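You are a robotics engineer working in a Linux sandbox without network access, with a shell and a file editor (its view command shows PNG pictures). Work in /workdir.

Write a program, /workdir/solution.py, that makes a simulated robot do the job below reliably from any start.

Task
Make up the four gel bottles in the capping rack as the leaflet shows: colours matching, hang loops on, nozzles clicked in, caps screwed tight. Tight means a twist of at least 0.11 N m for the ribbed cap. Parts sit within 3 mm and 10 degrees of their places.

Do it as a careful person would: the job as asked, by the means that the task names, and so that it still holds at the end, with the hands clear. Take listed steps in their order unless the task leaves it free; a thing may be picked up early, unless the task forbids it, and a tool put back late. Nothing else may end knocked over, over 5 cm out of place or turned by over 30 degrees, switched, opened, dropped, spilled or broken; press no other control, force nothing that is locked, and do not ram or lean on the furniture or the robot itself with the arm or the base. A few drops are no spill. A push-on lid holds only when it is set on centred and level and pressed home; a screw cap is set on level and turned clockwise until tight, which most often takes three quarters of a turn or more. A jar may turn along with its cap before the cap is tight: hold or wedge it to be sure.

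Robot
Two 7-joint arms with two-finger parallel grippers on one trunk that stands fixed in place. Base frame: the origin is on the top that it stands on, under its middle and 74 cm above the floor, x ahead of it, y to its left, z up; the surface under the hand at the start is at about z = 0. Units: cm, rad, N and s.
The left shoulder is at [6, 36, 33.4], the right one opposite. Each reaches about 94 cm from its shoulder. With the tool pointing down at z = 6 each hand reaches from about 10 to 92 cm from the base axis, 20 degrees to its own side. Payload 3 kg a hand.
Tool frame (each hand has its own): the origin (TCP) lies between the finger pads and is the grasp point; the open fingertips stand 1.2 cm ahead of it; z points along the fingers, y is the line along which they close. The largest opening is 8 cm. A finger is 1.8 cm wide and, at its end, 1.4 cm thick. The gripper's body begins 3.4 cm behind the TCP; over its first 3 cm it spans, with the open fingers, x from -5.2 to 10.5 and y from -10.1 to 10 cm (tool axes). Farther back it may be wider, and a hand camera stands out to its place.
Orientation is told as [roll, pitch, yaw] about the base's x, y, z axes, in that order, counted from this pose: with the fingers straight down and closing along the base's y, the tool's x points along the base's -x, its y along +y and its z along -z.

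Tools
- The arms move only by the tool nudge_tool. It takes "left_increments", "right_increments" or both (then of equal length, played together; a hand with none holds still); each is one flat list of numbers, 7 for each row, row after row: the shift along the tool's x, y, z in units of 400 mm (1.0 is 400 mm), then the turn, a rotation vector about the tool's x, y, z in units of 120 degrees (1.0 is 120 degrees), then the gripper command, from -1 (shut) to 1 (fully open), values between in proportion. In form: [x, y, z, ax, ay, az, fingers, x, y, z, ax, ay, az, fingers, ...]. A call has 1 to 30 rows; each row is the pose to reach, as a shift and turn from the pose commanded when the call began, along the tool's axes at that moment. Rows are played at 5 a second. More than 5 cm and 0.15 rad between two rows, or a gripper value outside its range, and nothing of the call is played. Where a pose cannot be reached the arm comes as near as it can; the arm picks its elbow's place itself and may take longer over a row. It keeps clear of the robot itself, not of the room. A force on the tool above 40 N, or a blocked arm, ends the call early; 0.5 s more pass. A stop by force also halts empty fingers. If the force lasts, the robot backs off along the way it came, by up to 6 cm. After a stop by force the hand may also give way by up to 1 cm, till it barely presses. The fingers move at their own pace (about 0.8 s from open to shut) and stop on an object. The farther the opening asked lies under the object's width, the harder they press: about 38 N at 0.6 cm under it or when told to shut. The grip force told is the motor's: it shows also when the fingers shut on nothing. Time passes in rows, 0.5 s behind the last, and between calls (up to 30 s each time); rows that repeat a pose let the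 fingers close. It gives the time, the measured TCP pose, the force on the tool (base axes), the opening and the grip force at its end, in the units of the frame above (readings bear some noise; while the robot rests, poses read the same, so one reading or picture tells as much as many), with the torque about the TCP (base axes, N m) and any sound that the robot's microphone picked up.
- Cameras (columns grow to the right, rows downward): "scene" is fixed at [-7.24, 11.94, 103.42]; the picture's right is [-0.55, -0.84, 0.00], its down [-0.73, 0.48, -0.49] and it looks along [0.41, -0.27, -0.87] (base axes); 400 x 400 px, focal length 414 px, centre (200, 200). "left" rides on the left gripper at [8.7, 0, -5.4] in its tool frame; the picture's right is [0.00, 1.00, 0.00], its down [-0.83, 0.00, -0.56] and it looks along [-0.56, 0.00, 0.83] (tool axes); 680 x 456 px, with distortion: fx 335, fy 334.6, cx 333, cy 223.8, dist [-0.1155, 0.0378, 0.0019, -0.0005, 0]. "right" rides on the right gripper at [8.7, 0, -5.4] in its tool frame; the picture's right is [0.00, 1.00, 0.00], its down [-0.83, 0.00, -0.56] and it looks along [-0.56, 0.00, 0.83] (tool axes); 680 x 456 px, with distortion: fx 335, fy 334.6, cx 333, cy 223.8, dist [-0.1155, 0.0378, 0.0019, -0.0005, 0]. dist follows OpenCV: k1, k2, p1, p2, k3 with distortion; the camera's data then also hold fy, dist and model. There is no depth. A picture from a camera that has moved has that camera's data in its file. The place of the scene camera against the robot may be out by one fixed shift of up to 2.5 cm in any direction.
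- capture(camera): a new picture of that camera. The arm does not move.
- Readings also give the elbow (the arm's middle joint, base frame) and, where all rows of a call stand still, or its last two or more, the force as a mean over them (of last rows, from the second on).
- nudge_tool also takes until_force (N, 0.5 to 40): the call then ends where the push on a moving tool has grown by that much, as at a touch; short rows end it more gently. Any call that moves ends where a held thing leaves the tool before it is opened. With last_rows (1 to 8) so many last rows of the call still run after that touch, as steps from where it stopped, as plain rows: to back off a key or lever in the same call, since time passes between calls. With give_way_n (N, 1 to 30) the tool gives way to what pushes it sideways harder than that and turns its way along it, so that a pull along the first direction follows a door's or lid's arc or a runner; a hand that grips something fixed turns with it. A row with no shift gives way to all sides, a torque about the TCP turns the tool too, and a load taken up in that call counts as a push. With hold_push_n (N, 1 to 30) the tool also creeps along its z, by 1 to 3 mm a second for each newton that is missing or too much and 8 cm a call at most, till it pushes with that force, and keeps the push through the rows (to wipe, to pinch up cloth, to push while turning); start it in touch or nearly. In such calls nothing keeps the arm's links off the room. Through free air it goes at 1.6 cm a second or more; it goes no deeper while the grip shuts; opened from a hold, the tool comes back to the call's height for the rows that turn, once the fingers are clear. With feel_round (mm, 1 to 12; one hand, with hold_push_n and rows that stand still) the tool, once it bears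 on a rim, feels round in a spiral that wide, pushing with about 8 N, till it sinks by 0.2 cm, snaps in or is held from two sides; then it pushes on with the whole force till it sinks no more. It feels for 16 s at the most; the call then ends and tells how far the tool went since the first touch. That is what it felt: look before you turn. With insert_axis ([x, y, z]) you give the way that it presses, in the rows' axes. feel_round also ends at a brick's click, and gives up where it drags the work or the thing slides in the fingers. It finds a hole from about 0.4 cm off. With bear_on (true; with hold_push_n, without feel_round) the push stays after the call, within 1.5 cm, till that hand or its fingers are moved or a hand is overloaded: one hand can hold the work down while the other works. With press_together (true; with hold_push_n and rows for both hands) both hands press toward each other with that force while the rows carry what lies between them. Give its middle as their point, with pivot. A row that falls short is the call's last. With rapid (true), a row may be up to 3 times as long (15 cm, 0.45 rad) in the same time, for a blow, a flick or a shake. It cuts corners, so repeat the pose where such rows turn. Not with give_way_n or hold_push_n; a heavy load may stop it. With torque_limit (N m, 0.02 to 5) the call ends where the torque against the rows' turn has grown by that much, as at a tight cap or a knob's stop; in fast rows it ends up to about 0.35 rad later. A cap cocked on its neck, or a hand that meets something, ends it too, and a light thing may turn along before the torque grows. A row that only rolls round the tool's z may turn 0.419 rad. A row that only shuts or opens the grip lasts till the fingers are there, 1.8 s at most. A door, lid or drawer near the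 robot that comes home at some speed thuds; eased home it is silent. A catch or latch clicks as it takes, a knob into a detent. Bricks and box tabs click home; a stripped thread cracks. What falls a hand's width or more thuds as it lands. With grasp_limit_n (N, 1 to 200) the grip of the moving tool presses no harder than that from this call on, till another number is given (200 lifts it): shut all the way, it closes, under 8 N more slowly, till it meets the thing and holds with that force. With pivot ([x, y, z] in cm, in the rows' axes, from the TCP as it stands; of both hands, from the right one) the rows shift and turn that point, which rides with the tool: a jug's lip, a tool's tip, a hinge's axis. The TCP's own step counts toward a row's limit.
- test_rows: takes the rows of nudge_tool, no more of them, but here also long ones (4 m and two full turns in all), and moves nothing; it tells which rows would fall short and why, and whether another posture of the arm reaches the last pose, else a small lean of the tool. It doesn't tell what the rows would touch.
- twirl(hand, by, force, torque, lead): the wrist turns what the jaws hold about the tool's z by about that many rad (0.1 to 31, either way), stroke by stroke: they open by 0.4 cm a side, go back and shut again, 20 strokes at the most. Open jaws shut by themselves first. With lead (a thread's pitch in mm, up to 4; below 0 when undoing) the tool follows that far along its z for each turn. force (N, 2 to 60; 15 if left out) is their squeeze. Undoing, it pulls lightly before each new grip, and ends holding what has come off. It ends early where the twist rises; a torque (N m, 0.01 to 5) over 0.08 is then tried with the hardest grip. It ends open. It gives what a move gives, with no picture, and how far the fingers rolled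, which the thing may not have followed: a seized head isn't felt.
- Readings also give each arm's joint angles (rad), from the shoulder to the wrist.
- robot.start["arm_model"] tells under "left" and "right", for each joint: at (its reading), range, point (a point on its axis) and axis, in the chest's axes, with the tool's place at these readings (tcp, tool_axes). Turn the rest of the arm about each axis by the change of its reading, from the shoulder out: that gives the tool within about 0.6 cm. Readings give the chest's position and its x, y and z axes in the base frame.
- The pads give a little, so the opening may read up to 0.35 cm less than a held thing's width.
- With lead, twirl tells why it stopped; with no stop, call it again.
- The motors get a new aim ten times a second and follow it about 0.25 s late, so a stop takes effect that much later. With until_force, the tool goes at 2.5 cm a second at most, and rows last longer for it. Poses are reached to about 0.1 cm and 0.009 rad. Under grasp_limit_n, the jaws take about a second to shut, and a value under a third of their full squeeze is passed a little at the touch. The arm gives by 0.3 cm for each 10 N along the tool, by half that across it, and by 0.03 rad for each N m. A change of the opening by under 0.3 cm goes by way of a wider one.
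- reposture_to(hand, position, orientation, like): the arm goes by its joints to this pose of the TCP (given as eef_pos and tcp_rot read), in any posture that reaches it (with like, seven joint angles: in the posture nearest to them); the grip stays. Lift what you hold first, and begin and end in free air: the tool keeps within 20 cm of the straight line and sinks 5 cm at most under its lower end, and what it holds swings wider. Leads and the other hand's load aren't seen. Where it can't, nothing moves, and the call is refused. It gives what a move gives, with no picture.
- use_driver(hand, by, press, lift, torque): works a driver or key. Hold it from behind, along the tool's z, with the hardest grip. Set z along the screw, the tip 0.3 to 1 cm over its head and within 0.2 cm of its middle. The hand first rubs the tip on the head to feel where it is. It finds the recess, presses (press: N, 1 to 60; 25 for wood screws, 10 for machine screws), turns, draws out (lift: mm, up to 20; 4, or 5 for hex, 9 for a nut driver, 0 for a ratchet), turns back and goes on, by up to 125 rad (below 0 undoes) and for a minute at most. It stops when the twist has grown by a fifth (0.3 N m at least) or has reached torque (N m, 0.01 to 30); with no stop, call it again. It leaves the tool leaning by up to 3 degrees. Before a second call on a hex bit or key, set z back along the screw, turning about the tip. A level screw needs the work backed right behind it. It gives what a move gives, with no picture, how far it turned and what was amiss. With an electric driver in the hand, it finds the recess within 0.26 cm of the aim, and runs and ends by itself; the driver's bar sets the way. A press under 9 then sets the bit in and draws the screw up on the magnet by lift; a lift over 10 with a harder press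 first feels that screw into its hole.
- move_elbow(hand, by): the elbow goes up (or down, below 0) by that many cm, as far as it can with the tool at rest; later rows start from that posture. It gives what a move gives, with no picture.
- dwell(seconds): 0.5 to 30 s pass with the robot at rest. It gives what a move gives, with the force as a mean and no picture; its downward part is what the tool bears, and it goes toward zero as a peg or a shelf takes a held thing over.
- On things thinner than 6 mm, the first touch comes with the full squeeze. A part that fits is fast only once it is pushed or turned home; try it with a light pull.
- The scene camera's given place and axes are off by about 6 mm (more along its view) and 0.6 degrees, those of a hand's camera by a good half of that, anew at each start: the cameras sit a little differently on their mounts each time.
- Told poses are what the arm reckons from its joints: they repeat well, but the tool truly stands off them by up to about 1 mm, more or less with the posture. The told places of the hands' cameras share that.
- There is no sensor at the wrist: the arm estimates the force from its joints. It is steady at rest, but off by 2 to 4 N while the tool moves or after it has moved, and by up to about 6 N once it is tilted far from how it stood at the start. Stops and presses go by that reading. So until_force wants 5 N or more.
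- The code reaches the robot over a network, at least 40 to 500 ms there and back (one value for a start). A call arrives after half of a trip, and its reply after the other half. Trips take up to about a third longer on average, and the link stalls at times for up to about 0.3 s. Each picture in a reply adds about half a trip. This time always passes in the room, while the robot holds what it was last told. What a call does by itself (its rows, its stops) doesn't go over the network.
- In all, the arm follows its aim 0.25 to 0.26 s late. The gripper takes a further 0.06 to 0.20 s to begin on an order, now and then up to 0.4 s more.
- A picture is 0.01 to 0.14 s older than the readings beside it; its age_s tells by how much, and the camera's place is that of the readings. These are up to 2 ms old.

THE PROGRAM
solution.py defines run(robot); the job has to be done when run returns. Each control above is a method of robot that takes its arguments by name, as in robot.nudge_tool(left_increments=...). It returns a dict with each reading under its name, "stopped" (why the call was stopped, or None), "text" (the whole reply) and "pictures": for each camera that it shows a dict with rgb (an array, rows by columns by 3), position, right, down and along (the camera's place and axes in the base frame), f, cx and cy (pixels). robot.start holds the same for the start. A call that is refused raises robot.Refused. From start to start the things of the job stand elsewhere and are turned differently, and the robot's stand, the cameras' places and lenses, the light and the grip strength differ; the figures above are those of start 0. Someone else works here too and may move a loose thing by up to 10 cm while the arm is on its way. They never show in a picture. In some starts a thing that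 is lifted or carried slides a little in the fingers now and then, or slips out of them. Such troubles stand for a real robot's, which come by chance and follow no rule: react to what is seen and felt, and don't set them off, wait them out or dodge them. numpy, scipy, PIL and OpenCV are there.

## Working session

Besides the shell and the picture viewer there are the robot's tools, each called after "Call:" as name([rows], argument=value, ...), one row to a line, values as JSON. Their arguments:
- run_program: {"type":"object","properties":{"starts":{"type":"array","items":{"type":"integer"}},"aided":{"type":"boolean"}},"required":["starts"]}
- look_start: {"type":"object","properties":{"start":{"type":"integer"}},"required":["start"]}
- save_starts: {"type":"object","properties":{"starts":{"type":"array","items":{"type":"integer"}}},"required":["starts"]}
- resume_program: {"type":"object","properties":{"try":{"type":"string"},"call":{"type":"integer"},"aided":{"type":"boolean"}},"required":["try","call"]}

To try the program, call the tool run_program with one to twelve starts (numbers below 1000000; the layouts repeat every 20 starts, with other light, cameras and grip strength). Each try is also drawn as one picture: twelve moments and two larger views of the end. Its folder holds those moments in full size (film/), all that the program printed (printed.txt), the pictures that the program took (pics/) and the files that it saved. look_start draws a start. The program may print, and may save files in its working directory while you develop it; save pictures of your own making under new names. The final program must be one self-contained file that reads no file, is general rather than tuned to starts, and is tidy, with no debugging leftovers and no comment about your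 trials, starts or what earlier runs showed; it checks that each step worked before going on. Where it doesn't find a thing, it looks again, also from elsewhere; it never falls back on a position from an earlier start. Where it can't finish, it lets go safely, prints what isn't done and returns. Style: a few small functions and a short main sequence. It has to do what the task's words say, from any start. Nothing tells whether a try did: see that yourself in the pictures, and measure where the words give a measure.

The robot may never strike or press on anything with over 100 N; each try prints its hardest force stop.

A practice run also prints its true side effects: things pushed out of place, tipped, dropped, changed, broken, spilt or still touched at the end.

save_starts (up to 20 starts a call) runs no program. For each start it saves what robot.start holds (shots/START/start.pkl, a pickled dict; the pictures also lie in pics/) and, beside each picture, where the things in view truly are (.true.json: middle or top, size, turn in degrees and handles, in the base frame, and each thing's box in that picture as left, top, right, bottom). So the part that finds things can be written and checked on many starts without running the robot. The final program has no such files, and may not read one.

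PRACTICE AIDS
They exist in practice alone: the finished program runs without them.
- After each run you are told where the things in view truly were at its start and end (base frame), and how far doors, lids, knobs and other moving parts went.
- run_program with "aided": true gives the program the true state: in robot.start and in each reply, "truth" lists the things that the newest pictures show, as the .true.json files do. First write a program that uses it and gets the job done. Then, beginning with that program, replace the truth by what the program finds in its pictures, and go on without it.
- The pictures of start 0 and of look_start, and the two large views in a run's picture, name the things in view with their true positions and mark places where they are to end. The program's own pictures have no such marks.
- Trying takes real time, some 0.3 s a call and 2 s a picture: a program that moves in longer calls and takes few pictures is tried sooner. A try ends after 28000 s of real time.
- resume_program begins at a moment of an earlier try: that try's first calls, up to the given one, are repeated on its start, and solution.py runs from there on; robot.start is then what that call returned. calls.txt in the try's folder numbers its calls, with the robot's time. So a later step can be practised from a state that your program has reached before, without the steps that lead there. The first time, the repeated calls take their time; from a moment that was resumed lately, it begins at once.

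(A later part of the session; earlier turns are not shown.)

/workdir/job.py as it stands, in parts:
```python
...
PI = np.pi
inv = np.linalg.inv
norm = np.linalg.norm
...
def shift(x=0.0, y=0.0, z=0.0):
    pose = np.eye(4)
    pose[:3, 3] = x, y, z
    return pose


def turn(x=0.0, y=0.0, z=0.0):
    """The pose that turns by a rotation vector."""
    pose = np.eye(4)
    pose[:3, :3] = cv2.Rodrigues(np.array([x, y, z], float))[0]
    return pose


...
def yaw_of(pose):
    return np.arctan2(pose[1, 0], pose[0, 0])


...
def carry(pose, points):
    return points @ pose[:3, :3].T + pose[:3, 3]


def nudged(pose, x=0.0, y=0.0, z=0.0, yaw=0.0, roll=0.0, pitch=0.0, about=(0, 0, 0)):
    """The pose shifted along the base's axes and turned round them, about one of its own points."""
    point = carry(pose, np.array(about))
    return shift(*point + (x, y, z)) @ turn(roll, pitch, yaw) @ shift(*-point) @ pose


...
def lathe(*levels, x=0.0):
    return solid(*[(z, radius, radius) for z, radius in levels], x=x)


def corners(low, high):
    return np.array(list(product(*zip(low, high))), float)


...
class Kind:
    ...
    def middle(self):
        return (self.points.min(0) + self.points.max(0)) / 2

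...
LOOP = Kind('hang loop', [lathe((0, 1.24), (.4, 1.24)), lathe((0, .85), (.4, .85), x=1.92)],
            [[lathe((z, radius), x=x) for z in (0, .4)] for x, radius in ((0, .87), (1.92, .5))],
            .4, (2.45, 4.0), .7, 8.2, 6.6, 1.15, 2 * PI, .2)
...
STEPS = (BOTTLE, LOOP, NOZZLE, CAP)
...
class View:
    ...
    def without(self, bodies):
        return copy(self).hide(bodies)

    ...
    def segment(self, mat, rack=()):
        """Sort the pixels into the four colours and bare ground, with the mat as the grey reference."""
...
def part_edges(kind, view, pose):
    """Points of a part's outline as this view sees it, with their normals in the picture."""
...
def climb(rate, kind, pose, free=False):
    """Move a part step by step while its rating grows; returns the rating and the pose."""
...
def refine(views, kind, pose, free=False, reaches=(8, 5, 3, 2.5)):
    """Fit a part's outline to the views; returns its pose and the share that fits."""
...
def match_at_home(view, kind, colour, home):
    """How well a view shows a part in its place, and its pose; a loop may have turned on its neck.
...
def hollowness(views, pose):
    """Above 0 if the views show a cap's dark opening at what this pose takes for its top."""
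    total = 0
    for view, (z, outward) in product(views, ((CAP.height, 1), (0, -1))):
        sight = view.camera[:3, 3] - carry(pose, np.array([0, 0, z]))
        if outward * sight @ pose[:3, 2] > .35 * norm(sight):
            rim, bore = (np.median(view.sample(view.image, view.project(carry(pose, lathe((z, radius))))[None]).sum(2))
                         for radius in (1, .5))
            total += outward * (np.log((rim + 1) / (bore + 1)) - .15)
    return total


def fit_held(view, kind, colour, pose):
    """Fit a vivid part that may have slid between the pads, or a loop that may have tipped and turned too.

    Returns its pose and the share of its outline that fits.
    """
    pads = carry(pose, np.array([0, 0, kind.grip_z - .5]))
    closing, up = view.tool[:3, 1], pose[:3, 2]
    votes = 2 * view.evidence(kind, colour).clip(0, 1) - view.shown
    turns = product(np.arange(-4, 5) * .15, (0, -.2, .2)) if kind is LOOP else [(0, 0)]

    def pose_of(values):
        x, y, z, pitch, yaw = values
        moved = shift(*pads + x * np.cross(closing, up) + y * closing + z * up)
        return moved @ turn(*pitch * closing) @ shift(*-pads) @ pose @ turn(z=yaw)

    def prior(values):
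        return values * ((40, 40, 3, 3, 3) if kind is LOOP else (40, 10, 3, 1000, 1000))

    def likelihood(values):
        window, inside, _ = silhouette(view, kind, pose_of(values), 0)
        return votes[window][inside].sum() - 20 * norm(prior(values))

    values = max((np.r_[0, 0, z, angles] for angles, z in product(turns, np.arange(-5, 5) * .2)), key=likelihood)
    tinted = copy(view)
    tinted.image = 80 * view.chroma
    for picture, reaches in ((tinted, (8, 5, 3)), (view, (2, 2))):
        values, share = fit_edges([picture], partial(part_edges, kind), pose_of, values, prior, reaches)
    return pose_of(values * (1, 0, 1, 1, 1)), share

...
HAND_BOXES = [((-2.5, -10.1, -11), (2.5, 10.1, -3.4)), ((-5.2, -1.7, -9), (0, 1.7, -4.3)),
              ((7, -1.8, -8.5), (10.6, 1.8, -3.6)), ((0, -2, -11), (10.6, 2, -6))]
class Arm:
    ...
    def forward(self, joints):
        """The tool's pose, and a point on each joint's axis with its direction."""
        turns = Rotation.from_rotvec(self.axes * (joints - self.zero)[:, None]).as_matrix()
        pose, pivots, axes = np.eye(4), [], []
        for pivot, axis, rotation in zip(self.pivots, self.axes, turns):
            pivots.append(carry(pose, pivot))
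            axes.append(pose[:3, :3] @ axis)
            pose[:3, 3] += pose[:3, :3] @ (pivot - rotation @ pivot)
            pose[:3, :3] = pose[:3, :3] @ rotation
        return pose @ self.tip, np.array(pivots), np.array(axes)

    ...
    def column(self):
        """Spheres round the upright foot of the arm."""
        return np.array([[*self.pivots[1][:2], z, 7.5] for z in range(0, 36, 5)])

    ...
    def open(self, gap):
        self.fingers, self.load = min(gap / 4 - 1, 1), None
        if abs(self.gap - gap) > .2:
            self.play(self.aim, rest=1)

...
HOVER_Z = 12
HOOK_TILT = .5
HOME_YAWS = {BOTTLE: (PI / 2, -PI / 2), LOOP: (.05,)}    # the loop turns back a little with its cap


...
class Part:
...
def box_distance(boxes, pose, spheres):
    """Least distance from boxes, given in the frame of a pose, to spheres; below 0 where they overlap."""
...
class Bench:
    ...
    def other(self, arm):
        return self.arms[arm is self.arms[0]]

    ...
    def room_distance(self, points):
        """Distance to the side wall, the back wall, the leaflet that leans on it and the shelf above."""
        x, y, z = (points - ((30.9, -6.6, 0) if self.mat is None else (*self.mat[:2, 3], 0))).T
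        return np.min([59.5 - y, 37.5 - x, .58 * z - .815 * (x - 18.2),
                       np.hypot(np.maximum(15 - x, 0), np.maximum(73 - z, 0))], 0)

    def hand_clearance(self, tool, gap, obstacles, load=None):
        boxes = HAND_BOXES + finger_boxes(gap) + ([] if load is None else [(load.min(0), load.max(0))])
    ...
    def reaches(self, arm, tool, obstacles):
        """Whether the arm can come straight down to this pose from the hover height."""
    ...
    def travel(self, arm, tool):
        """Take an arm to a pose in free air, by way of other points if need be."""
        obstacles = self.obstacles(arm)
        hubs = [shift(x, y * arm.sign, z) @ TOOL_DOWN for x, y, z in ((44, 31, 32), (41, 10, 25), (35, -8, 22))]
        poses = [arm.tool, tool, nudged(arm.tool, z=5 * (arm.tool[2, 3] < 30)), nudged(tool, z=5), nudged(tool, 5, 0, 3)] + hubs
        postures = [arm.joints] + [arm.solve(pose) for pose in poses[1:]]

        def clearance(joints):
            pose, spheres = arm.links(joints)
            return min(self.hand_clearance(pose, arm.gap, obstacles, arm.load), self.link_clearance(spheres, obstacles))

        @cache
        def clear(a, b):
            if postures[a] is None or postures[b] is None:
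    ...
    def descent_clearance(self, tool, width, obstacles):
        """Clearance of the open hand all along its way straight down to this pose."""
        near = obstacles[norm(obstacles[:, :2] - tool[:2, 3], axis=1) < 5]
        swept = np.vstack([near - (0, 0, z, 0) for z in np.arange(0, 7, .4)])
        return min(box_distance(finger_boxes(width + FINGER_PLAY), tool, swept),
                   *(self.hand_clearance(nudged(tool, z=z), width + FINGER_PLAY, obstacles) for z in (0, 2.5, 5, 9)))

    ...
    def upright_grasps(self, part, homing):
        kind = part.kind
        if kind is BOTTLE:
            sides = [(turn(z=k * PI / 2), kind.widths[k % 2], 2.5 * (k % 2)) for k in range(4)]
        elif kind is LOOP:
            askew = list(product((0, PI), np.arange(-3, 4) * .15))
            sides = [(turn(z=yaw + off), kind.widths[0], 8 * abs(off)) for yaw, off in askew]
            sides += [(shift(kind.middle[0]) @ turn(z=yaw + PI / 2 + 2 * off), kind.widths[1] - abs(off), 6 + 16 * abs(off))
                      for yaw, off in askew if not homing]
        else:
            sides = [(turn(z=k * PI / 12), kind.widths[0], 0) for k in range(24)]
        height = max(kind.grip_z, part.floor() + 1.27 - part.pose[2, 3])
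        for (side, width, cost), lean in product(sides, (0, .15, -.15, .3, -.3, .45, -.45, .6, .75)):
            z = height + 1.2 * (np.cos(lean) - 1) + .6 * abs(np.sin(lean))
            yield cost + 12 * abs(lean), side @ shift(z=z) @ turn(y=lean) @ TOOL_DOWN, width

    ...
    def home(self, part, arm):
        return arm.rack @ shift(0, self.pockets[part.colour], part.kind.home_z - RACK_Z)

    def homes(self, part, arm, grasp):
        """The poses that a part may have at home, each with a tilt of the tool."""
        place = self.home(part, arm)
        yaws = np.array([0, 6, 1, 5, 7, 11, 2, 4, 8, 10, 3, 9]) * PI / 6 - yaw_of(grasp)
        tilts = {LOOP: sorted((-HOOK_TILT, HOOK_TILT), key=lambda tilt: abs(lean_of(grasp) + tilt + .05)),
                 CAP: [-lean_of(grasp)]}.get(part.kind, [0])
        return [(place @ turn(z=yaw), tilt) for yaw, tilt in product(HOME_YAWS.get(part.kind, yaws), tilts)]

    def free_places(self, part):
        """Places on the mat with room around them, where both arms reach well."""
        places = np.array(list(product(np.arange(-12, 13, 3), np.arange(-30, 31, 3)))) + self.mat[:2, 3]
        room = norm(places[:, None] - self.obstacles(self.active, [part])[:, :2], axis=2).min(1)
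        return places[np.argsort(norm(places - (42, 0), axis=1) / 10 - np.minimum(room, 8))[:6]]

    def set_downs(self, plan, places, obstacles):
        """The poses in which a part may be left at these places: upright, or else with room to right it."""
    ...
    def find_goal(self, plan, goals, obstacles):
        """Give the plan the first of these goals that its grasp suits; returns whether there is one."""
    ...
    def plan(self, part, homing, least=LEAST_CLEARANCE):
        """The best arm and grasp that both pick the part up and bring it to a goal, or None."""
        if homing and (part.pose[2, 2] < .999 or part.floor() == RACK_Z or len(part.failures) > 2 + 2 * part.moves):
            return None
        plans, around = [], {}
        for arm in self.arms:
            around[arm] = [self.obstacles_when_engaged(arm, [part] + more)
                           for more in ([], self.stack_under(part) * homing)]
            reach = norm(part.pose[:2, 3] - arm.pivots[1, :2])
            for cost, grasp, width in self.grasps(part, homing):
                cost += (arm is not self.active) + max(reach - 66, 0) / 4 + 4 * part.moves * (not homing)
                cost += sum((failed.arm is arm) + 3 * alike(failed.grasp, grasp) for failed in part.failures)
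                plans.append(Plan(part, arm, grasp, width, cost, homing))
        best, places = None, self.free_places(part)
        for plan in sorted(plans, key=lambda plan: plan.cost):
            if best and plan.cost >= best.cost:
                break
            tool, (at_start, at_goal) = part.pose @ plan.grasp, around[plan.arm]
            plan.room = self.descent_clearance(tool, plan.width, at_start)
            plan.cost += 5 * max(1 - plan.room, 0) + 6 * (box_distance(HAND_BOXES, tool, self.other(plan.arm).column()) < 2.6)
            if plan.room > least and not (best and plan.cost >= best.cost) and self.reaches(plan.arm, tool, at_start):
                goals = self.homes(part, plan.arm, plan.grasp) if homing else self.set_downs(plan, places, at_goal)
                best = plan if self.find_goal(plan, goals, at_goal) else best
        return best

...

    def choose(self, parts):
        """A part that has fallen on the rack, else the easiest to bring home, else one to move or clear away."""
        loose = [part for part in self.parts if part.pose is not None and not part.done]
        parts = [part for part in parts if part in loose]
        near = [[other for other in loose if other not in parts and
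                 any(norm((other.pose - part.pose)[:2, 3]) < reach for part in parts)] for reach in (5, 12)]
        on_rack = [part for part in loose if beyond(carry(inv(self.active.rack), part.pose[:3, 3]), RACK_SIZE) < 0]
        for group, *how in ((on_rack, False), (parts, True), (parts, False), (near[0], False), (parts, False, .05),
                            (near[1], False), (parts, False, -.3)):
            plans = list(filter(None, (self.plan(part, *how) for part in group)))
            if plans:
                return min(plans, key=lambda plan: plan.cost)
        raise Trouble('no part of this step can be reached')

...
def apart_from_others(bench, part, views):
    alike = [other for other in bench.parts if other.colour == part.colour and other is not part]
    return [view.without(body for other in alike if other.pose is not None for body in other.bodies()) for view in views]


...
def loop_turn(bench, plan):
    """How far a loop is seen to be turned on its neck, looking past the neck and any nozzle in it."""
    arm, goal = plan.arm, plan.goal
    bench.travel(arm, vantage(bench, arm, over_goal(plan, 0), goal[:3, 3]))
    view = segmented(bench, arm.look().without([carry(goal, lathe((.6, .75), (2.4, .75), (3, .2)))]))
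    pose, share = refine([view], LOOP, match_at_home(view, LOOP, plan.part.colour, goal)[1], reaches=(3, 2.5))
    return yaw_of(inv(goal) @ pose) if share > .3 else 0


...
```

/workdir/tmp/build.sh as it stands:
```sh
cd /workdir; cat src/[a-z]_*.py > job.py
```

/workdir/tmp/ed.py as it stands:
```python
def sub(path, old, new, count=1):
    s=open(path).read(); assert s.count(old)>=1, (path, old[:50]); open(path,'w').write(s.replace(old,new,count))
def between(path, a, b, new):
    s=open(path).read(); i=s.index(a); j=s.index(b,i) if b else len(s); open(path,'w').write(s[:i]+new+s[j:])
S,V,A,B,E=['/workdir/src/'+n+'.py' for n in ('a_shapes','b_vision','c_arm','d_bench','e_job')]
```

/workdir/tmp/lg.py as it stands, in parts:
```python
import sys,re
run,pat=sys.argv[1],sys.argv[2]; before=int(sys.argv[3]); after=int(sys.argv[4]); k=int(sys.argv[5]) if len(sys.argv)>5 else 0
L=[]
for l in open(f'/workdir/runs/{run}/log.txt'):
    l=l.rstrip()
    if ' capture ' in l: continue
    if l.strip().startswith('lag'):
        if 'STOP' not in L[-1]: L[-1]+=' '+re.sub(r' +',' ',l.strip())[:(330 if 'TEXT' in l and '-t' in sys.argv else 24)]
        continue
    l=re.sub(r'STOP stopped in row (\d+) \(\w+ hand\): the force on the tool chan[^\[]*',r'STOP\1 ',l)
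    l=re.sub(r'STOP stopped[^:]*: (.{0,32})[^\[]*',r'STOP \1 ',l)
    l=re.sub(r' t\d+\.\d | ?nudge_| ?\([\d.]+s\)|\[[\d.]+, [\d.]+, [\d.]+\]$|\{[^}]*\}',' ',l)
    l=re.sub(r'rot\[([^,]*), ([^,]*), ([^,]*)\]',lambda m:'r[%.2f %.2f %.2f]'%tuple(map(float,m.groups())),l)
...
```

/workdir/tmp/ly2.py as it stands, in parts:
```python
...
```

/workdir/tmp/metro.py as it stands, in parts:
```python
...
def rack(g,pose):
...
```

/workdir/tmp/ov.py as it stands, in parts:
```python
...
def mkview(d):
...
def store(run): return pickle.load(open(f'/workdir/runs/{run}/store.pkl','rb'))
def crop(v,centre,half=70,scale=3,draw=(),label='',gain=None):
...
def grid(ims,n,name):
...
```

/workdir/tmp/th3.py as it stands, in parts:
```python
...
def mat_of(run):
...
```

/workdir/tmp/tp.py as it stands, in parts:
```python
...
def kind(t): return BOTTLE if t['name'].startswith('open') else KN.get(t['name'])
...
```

Call:
run_program(starts=[86,92,95,58], aided=true)

```text
start 86: the program ran to its end; ended at 1205 s after 498 calls; force stops 0; side effects: none; picture: runs/037_start86/film.png
truly, at the start (base frame, cm): open mint bottle middle [20.6, 14.8, 4.0], turned -151.0 degrees; hang loop middle [30.7, -24.1, 1.6], turned 0.0 degrees; open lemon bottle middle [23.5, 20.6, 4.0], turned -79.0 degrees; hang loop middle [37.2, -24.1, 1.6], turned 0.0 degrees; open rose bottle middle [40.4, 27.9, 4.0], turned -165.0 degrees; hang loop middle [36.2, -17.1, 1.6], turned 0.0 degrees; open lavender bottle middle [27.7, 38.9, 4.0], turned -108.0 degrees; hang loop middle [29.7, -17.1, 1.6], turned 0.0 degrees; dropper nozzle middle [39.2, -27.4, 1.6], turned -163.0 degrees; ribbed cap middle [23.7, -28.5, 2.1], turned -119.0 degrees; dropper nozzle middle [46.4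, 21.7, 1.6], turned -67.0 degrees; ribbed cap middle [23.4, -10.5, 2.1], turned -149.0 degrees; dropper nozzle middle [35.9, 19.7, 1.6], turned 121.0 degrees; ribbed cap middle [51.2, 6.4, 2.1], turned -27.0 degrees; dropper nozzle middle [51.8, -4.1, 1.6], turned 44.0 degrees; ribbed cap middle [48.9, -8.5, 2.1], turned 45.0 degrees
truly, at the end (base frame, cm): open mint bottle middle [30.4, 13.3, 4.8], turned -93.0 degrees; hang loop middle [31.1, 13.3, 6.8], turned -1.0 degrees; open lemon bottle middle [30.4, 6.7, 4.8], turned -94.0 degrees; hang loop middle [31.1, 6.6, 6.8], turned -3.0 degrees; open rose bottle middle [30.4, 0.1, 4.8], turned -94.0 degrees; hang loop middle [31.1, 0.2, 6.8], turned 1.0 degrees; open lavender bottle middle [30.4, -6.5, 4.8], turned -94.0 degrees; hang loop middle [31.1, -6.6, 6.8], turned -2.0 degrees; ribbed cap middle [30.4, 13.3, 8.4], turned -134.0 degrees; ribbed cap middle [30.4, 6.7, 8.4], turned 19.0 degrees; ribbed cap middle [30.4, 0.1, 8.4], turned 140.0 degrees; ribbed cap middle [30.4, -6.5, 8.4], turned -149.0 degrees
Not done: nothing

start 92: the program ran to its end; ended at 902 s after 457 calls; force stops 0; side effects: none; picture: runs/037_start92/film.png
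truly, at the start (base frame, cm): open mint bottle middle [41.0, 30.8, 4.0], turned -41.0 degrees; hang loop middle [25.7, -29.1, 1.6], turned 0.0 degrees; open lemon bottle middle [40.2, 4.0, 4.0], turned -153.0 degrees; hang loop middle [32.2, -29.1, 1.6], turned 0.0 degrees; open rose bottle middle [17.4, 10.7, 4.0], turned 65.0 degrees; hang loop middle [31.2, -22.1, 1.6], turned 0.0 degrees; open lavender bottle middle [24.5, 30.0, 4.0], turned -87.0 degrees; hang loop middle [24.7, -22.1, 1.6], turned 0.0 degrees; dropper nozzle middle [42.6, -30.7, 1.6], turned -7.0 degrees; ribbed cap middle [45.8, -0.1, 2.1], turned -134.0 degrees; dropper nozzle middle [31.6, -1.5, 1.6], turned -104.0 degrees; ribbed cap middle [42.4, 12.3, 2.1], turned 123.0 degrees; dropper nozzle middle [14.1, -1.9, 1.6], turned 92.0 degrees; ribbed cap middle [18.5, -0.1, 2.1], turned 133.0 degrees; dropper nozzle middle [29.5, 19.8, 1.6], turned 38.0 degrees; ribbed cap middle [32.6, 5.5, 2.1], turned 143.0 degrees
truly, at the end (base frame, cm): open mint bottle middle [25.4, 8.3, 4.8], turned -93.0 degrees; hang loop middle [26.1, 8.4, 6.8], turned 4.0 degrees; open lemon bottle middle [25.4, 1.7, 4.8], turned -93.0 degrees; hang loop middle [26.2, 1.7, 6.8], turned 2.0 degrees; open rose bottle middle [25.4, -4.9, 4.8], turned 86.0 degrees; hang loop middle [26.1, -4.9, 6.8], turned -1.0 degrees; open lavender bottle middle [25.4, -11.5, 4.8], turned -94.0 degrees; hang loop middle [26.2, -11.7, 6.8], turned -9.0 degrees; ribbed cap middle [25.4, 8.3, 8.4], turned 36.0 degrees; ribbed cap middle [25.4, 1.7, 8.4], turned -68.0 degrees; dropper nozzle middle [25.4, -4.9, 8.7], turned -121.0 degrees; ribbed cap middle [25.4, -4.9, 8.4], turned 135.0 degrees; ribbed cap middle [25.4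, -11.5, 8.4], turned 124.0 degrees
Not done: nothing

start 95: the program ran to its end; ended at 1105 s after 460 calls; force stops 0; side effects: none; picture: runs/037_start95/film.png
truly, at the start (base frame, cm): open mint bottle middle [21.8, 14.8, 4.0], turned 32.0 degrees; hang loop middle [30.7, -14.1, 1.6], turned 0.0 degrees; open lemon bottle middle [39.5, 44.0, 4.0], turned -60.0 degrees; hang loop middle [37.2, -14.1, 1.6], turned 0.0 degrees; open rose bottle middle [33.9, 32.9, 4.0], turned 111.0 degrees; hang loop middle [36.2, -7.1, 1.6], turned 0.0 degrees; open lavender bottle middle [51.3, 19.4, 4.0], turned 83.0 degrees; hang loop middle [29.7, -7.1, 1.6], turned 0.0 degrees; dropper nozzle middle [48.0, 25.1, 1.6], turned 75.0 degrees; ribbed cap middle [21.2, 0.6, 2.1], turned 81.0 degrees; dropper nozzle middle [41.8, 15.7, 1.6], turned -134.0 degrees; ribbed cap middle [48.4, -6.8, 2.1], turned 54.0 degrees; dropper nozzle middle [46.8, 11.9, 1.6], turned 84.0 degrees; ribbed cap middle [39.7, 8.6, 2.1], turned 62.0 degrees; dropper nozzle middle [24.7, 45.9, 1.6], turned -123.0 degrees; ribbed cap middle [21.3, 25.6, 2.1], turned -115.0 degrees
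truly, at the end (base frame, cm): open mint bottle middle [30.4, 23.3, 4.8], turned 85.0 degrees; hang loop middle [31.2, 23.2, 6.8], turned -4.0 degrees; open lemon bottle middle [30.4, 16.7, 4.8], turned -93.0 degrees; hang loop middle [31.1, 16.7, 6.8], turned 0.0 degrees; open rose bottle middle [30.4, 10.1, 4.8], turned 86.0 degrees; hang loop middle [31.1, 10.1, 6.8], turned -3.0 degrees; open lavender bottle middle [30.4, 3.5, 4.8], turned 86.0 degrees; hang loop middle [31.1, 3.5, 6.8], turned -1.0 degrees; ribbed cap middle [30.4, 23.3, 8.4], turned -111.0 degrees; ribbed cap middle [30.4, 16.7, 8.4], turned -137.0 degrees; ribbed cap middle [30.4, 10.1, 8.4], turned 63.0 degrees; dropper nozzle middle [30.4, 3.5, 8.6], turned -129.0 degrees; ribbed cap middle [30.4, 3.5, 8.4], turned -69.0 degrees
Not done: nothing

start 58: the program ran to its end; ended at 990 s after 450 calls; force stops 0; side effects: none; picture: runs/037_start58/film.png
truly, at the start (base frame, cm): open mint bottle middle [43.5, 20.1, 4.0], turned -103.0 degrees; hang loop middle [25.7, -24.1, 1.6], turned 0.0 degrees; open lemon bottle middle [36.1, 30.9, 4.0], turned -109.0 degrees; hang loop middle [32.2, -24.1, 1.6], turned 0.0 degrees; open rose bottle middle [43.7, 4.1, 4.0], turned 117.0 degrees; hang loop middle [31.2, -17.1, 1.6], turned 0.0 degrees; open lavender bottle middle [29.8, 36.5, 4.0], turned -94.0 degrees; hang loop middle [24.7, -17.1, 1.6], turned 0.0 degrees; dropper nozzle middle [24.5, -13.2, 1.6], turned 154.0 degrees; ribbed cap middle [36.6, 7.9, 2.1], turned 75.0 degrees; dropper nozzle middle [25.7, 24.1, 1.6], turned 127.0 degrees; ribbed cap middle [18.0, -0.6, 2.1], turned 153.0 degrees; dropper nozzle middle [43.9, 11.3, 1.6], turned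 61.0 degrees; ribbed cap middle [43.8, -21.3, 2.1], turned 17.0 degrees; dropper nozzle middle [35.5, 24.1, 1.6], turned 38.0 degrees; ribbed cap middle [44.4, -2.3, 2.1], turned -13.0 degrees
truly, at the end (base frame, cm): open mint bottle middle [25.4, 13.3, 4.8], turned -96.0 degrees; hang loop middle [26.1, 13.3, 6.8], turned -1.0 degrees; open lemon bottle middle [25.4, 6.7, 4.8], turned -94.0 degrees; hang loop middle [26.1, 6.7, 6.8], turned -3.0 degrees; open rose bottle middle [25.4, 0.1, 4.8], turned 87.0 degrees; hang loop middle [26.1, 0.0, 6.8], turned -6.0 degrees; open lavender bottle middle [25.4, -6.5, 4.8], turned -96.0 degrees; hang loop middle [26.2, -6.6, 6.8], turned -3.0 degrees; dropper nozzle middle [25.4, 13.3, 8.6], turned -142.0 degrees; ribbed cap middle [25.4, 13.3, 8.4], turned 110.0 degrees; ribbed cap middle [25.4, 6.7, 8.4], turned -56.0 degrees; ribbed cap middle [25.4, 0.1, 8.4], turned 179.0 degrees; ribbed cap middle [25.4, -6.5, 8.4], turned 155.0 degrees
Not done: nothing
```

```bash
cd /workdir; grep -h TURN runs/037*/log.txt | awk '{print $2,$3,$7,$9,$11, "err",$7-$9}' | column -c 200; python3 tmp/ly2.py 037_start92 | tail -8; grep -h "^Trouble" runs/037*/log.txt
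```

```text
hang loop0 [(141, -15.0)]
hang loop-1 [(159, 2.0), (430, 3.0), (454, -1.0)]
hang loop-2 [(169, -19.0)]
hang loop-3 [(187, 10.0), (197, 3.0), (289, -4.0)]
hang loop-4 [(205, -4.0), (418, -9.0)]
hang loop3 [(223, 3.0), (234, 14.0), (268, 16.0), (318, 4.0)]
open lemon bottle0 [(250, -1.0)]
open mint bottle2 [(335, -3.0)]bash: column: command not found
```

```bash
cd /workdir; grep -h TURN runs/037*/log.txt | awk '{printf "%s %s %s/%s %s e%.1f | ", $2,substr($3,1,2),$7,$9,substr($11,1,1),$7-$9} NR%5==0{print ""}'
```

```text
#133 pi 3.7/4.0 F e-0.3 | #161 ye 4.0/4.0 F e0.0 | #189 gr 3.9/4.0 F e-0.1 | #217 pu 2.4/2.0 F e0.4 | #304 ye 15.2/15.0 T e0.2 | 
#312 ye 3.5/3.0 T e0.5 | #338 pu 14.6/14.0 T e0.6 | #346 pu 3.1/3.0 T e0.1 | #372 pi 13.1/13.0 T e0.1 | #380 pi 3.2/3.0 T e0.2 | 
#416 gr 2.1/2.0 T e0.1 | #163 pi 2.6/3.0 F e-0.4 | #191 gr 2.6/3.0 F e-0.4 | #219 ye 2.5/3.0 F e-0.5 | #247 pu 3.0/3.0 F e0.0 | 
#333 pi -0.9/-1.0 T e0.1 | #341 pi 2.6/3.0 T e-0.4 | #343 ye 12.2/13.0 T e-0.8 | #351 ye 3.1/3.0 T e0.1 | #425 pu 3.8/4.0 T e-0.2 | 
#455 gr -18.3/-18.0 T e-0.3 | #463 gr 1.8/2.0 T e-0.2 | #133 ye 3.4/4.0 F e-0.6 | #161 pi 1.8/2.0 F e-0.2 | #189 pu 10.4/10.0 F e0.4 | 
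#197 pu 2.9/3.0 F e-0.1 | #225 gr 3.1/3.0 F e0.1 | #310 gr 15.4/16.0 T e-0.6 | #318 gr 4.1/4.0 T e0.1 | #344 ye -15.2/-15.0 T e-0.2 | 
#352 ye 1.8/2.0 T e-0.2 | #396 pu 2.0/-4.0 T e6.0 | #422 pi -19.2/-19.0 T e-0.2 | #430 pi 2.8/3.0 T e-0.2 | #118 ye 2.9/3.0 F e-0.1 | 
#146 pi 2.5/3.0 F e-0.5 | #174 gr 1.2/1.0 F e0.2 | #202 pu 9.5/10.0 F e-0.5 | #210 pu 2.3/2.0 F e0.3 | #296 ye -5.9/-6.0 T e0.1 | 
#304 ye 3.1/3.0 T e0.1 | #348 pi 9.0/9.0 T e0.0 | #356 pi 2.8/3.0 T e-0.2 | #384 gr 9.8/10.0 T e-0.2 | #392 gr 0.9/1.0 T e-0.1 | 
#421 pu 8.9/9.0 T e-0.1 | #429 pu 3.0/3.0 T e0.0 | 
```

```bash
cd /workdir; python3 tmp/lg.py 037_start92 "TURN #396" 6 2 | cut -c1-200; grep -h -B1 TURN runs/037*/log.txt | grep -o "share [0-9.]*" | sort | awk '{printf "%s ",$2}'; cd tmp; cat > s1.py <<'EOF'
from th3 import *
ims=[]
for run,ns in (('037_start92',(396,422,344,352,225)),):
    for name,n,d in store(run):
        if name=='refine' and n in ns:
            v=mkview(d['view']); p=d['r'][0]
            ims.append(crop(v,carry(p,LOOP.middle),67,2,[(carry(p,part_edges(LOOP,v,p)[0])[::2],(0,0,255))],f'{run[-2:]} {n}'))
grid(ims,5,'a.png')
EOF
python3 s1.py
```

```text
choose : === purple cap left cost 2.8 lean -9 homing True tilt 0.15
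#392 repost r [43.98 -31.01 32.01] r[-0.00 0.00 -0.00] F[2.0 2.2 -2.2] gap 3.46
#393 repost r [31.98 -34.98 53.01] r[-0.01 0.00 1.57] F[0.8 0.6 -2.1] gap 3.46
#394 repost l [43.98 30.96 32.01] r[0.00 0.01 -0.00] F[-1.3 1.3 0.1] gap 3.5
#395 repost l [30.8 -8.69 12.49] r[0.00 -0.00 0.50] F[-1.0 0.8 -0.3] gap 3.5
refine : loop [ 25.3 -11.62 6.69] yaw 2.0 share 0.37 | [26.1 -11.5 6.8] yaw -4.0 tilt 0
TURN #396 purple loop seen 2.0 -4.0 nozzle True
choose : === purple cap left cost 1.8 lean -9 homing True tilt 0.15
#397 repost l [28.74 5.63 12.46] r[-0.00 -0.15 3.14] F[-0.3 0.8 1.8] gap 3.5
0.37 0.54 0.68 0.70 0.71 0.72 0.73 0.73 0.73 0.74 0.75 0.76 0.77 0.78 0.78 0.79 0.79 0.79 0.81 0.81 0.81 0.81 0.81 0.81 0.82 0.82 0.82 0.83 0.83 0.84 0.84 0.84 0.84 0.84 0.84 0.85 0.85 0.85 0.86 0.86 0.87 0.87 0.87 0.87 0.87 0.88 0.88 
```

View /workdir/tmp/a.png

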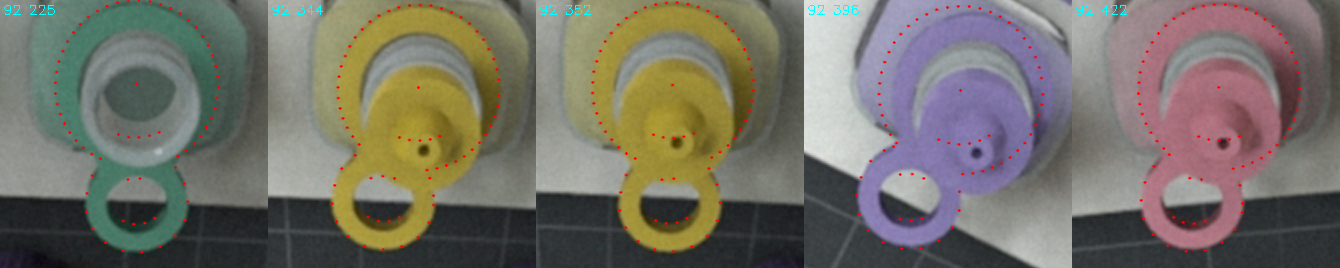

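```bash
cd /workdir/tmp; cat > s2.py <<'EOF'
from th3 import *
def seg(v,mat): return v.segment(mat,[carry(nudged(mat,-5.5,0,2.6), corners((-3.7, -13.8, MAT_Z - RACK_Z), (3.7, 13.8, 0)))])
R=[]; rng=np.random.default_rng(0)
for run in sorted(glob.glob('/workdir/runs/037*')):
    run=run.split('/')[-1]; mat=mat_of(run); goals={}
    for name,n,d in store(run):
        if name=='seen_at_home' and d['kind']=='hang loop': goals[d['colour']]=d['pose']
        if name=='refine' and d['kind']=='hang loop' and d['pose'][2,3]>6:
            c=min(goals,key=lambda c:norm((goals[c]-d['pose'])[:2,3]))
            t=min((t for t in d['view']['truth'] if 'centre' in t and 'loop' in t['name']),key=lambda t:norm(np.array(t['centre'])-goals[c][:3,3]))
            for k in range(3):
                goal=nudged(goals[c],*rng.normal(0,.1,2)*(k>0))
                v=seg(mkview(d['view']).without([carry(goal, lathe((.6, .75), (2.4, .75), (3, .2)))]),mat)
                p=match_at_home(v,LOOP,c,goal)[1]; p2=climb(partial(agreement,v,LOOP,c),LOOP,p)[1]
                row=[]
                for q,r in ((p,(3,2.5)),(p,(6,4,2.5)),(p,(8,5,3,2.5)),(p2,(3,2.5)),(p2,(8,5,3,2.5))):
                    q,s=refine([v],LOOP,q,reaches=r); row.append((np.degrees(yaw_of(q))-t['yaw'],s))
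                R.append(row)
R=np.array(R); print(np.percentile(abs(R[:,:,0]),[50,90,97,100],axis=0)); print(np.percentile(R[:,:,1],[0,5,50],axis=0))
EOF
python3 s2.py
```

```text
[[ 0.23  0.19  0.19  0.16  0.18]
 [ 3.94  0.76  0.79  0.55  0.57]
 [ 6.49  7.06 11.78  0.77  0.74]
 [10.73 12.08 20.57  6.5  20.53]]
[[0.26 0.29 0.28 0.49 0.33]
 [0.33 0.33 0.4  0.7  0.68]
 [0.8  0.81 0.81 0.81 0.81]]
```

```bash
cd /workdir/tmp; cat > ed9.py <<'EOF'
from ed import *
sub(E,'''    pose, share = refine([view], LOOP, match_at_home(view, LOOP, plan.part.colour, goal)[1], reaches=(3, 2.5))
    return yaw_of(inv(goal) @ pose) if share > .3 else 0
''','''    _, pose = climb(partial(agreement, view, LOOP, colour), LOOP, match_at_home(view, LOOP, colour, goal)[1])
    pose, share = refine([view], LOOP, pose, reaches=(3, 2.5))
    return yaw_of(inv(goal) @ pose) if share > .4 else 0
''')
sub(E,'    arm, goal = plan.arm, plan.goal\n','    arm, goal, colour = plan.arm, plan.goal, plan.part.colour\n')
EOF
python3 ed9.py; cd ..; sh tmp/build.sh; awk 'length>120{print FILENAME":"FNR": "length}' src/*.py; python3 - <<'EOF'
import ast,re
src=open('/workdir/job.py').read(); t=ast.parse(src)
names=[]
for n in t.body:
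    if isinstance(n,(ast.Import,ast.ImportFrom)): names+=[(a.asname or a.name) for a in n.names]
    elif isinstance(n,(ast.FunctionDef,ast.ClassDef)):
        names.append(n.name)
        if isinstance(n,ast.ClassDef): names+=[m.name for m in n.body if isinstance(m,ast.FunctionDef)]+[m.target.id for m in n.body if isinstance(m,ast.AnnAssign)]
    elif isinstance(n,ast.Assign): names+=[x.id for tg in n.targets for x in ast.walk(tg) if isinstance(x,ast.Name)]
for n in names:
    if len(re.findall(r'\b'+n+r'\b',src))<2: print('unused',n)
top={n.name for n in t.body if isinstance(n,(ast.FunctionDef,ast.ClassDef))}|{'inv','norm','chain','product','copy','field','replace','cache','partial'}
for f in ast.walk(t):
    if isinstance(f,ast.FunctionDef):
        loc={x.id for x in ast.walk(f) if isinstance(x,ast.Name) and isinstance(x.ctx,ast.Store)}|{a.arg for a in f.args.args}
        if loc&top: print(f.name,loc&top)
        used={x.id for x in ast.walk(f) if isinstance(x,ast.Name) and isinstance(x.ctx,ast.Load)}
        if loc-used-{'_','self'}: print('unused local',f.name,loc-used-{'_','self'})
EOF
```

```text
src/d_bench.py:157: 128
src/d_bench.py:231: 124
src/d_bench.py:323: 126
src/d_bench.py:333: 123
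src/e_job.py:42: 121
unused __str__
unused run
hollowness {'sight'}
fit_held {'turns'}
apart_from_others {'alike'}
forward {'turns'}
plan {'best'}
```

```bash
cd /workdir/tmp; cat > ed10.py <<'EOF'
from ed import *
sub(B,'''        poses = [arm.tool, tool, nudged(arm.tool, z=5 * (arm.tool[2, 3] < 30)), nudged(tool, z=5), nudged(tool, 5, 0, 3)] + hubs
''','''        raised = [nudged(arm.tool, z=5 * (arm.tool[2, 3] < 30)), nudged(tool, z=5), nudged(tool, 5, 0, 3)]
        poses = [arm.tool, tool] + raised + hubs
''')
sub(B,'''            askew = list(product((0, PI), np.arange(-3, 4) * .15))
            sides = [(turn(z=yaw + off), kind.widths[0], 8 * abs(off)) for yaw, off in askew]
            sides += [(shift(kind.middle[0]) @ turn(z=yaw + PI / 2 + 2 * off), kind.widths[1] - abs(off), 6 + 16 * abs(off))
                      for yaw, off in askew if not homing]
''','''            askew = list(product((0, PI), np.arange(-3, 4) * .15))
            lengthwise = shift(kind.middle[0]) @ turn(z=PI / 2)
            sides = [(turn(z=yaw + off), kind.widths[0], 8 * abs(off)) for yaw, off in askew]
            sides += [(lengthwise @ turn(z=yaw + 2 * off), kind.widths[1] - abs(off), 6 + 16 * abs(off))
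                      for yaw, off in askew if not homing]
''')
between(B,"        best, places = None, self.free_places(part)","    def choose(",'''        chosen, places = None, self.free_places(part)
        for plan in sorted(plans, key=lambda plan: plan.cost):
            to_beat = chosen.cost if chosen else np.inf
            if plan.cost >= to_beat:
                break
            tool, (at_start, at_goal) = part.pose @ plan.grasp, around[plan.arm]
            plan.room = self.descent_clearance(tool, plan.width, at_start)
            cramped = box_distance(HAND_BOXES, tool, self.other(plan.arm).column()) < 2.6
            plan.cost += 5 * max(1 - plan.room, 0) + 6 * cramped
            if plan.room > least and plan.cost < to_beat and self.reaches(plan.arm, tool, at_start):
                goals = self.homes(part, plan.arm, plan.grasp) if homing else self.set_downs(plan, places, at_goal)
                chosen = plan if self.find_goal(plan, goals, at_goal) else chosen
        return chosen

    def gets_hemmed_in(self, part):
        """Whether the part will be out of reach once the others of its step and before stand in the rack."""
        def racked(other):
            pose = self.home(other, self.active) @ turn(z=HOME_YAWS.get(other.kind, [0])[0])
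            return Part(other.kind, other.colour, pose, done=True)

        later = copy(self)
        later.parts = [part] + [racked(other) for other in self.parts
                                if other is not part and STEPS.index(other.kind) <= STEPS.index(part.kind)]
        return not (later.plan(part, homing=True) or later.plan(part, homing=False))

''')
sub(B,'''        """Distance to the side wall, the back wall, the leaflet that leans on it and the shelf above."""
        x, y, z = (points - ((30.9, -6.6, 0) if self.mat is None else (*self.mat[:2, 3], 0))).T
''','''        """Distance to the side wall, the back wall, the leaflet that leans on it and the shelf above.

        They are reckoned from the mat. Until that has been seen, the arms keep to a cautiously small room.
        """
        x, y, z = (points - (SMALL_ROOM if self.mat is None else (*self.mat[:2, 3], 0))).T
''')
sub(B,"HOOK_TILT = .5\n","HOOK_TILT = .5\nSMALL_ROOM = (30, -7, 0)\n")
sub(E,'''    alike = [other for other in bench.parts if other.colour == part.colour and other is not part]
    return [view.without(body for other in alike if other.pose is not None for body in other.bodies()) for view in views]
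''','''    """The views without the other parts of the same colour."""
    bodies = [body for other in bench.parts if other is not part and other.colour == part.colour
              and other.pose is not None for body in other.bodies()]
    return [view.without(bodies) for view in views]
''')
s=open(V).read()
s=s.replace("sight = view.camera[:3, 3] - carry(pose, np.array([0, 0, z]))\n        if outward * sight @ pose[:3, 2] > .35 * norm(sight):","ray = view.camera[:3, 3] - carry(pose, np.array([0, 0, z]))\n        if outward * ray @ pose[:3, 2] > .35 * norm(ray):")
s=s.replace("    turns = product(np.arange(-4, 5) * .15","    attitudes = product(np.arange(-4, 5) * .15").replace("product(turns, np.arange(-5, 5) * .2)), key=likelihood)","product(attitudes, np.arange(-5, 5) * .2)), key=likelihood)")
open(V,'w').write(s)
sub(A,"turns = Rotation.from_rotvec","rotations = Rotation.from_rotvec"); sub(A,"zip(self.pivots, self.axes, turns)","zip(self.pivots, self.axes, rotations)")
EOF
python3 ed10.py; cd ..; sh tmp/build.sh; awk 'length>120{print FILENAME":"FNR": "length}' src/*.py; grep -n "ray = view.camera\|attitudes" src/b_vision.py; cat runs/03[267]*/log.txt | grep -o "heard: [a-z ,]*" | sort | uniq -c; cp job.py solution.py; python3 -c "import solution"; wc -l solution.py
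```

```text
350:        ray = view.camera[:3, 3] - carry(pose, np.array([0, 0, z]))
366:    attitudes = product(np.arange(-4, 5) * .15, (0, -.2, .2)) if kind is LOOP else [(0, 0)]
380:    values = max((np.r_[0, 0, z, angles] for angles, z in product(attitudes, np.arange(-5, 5) * .2)), key=likelihood)
     83 heard: snap
     27 heard: thud
1601 solution.py
```

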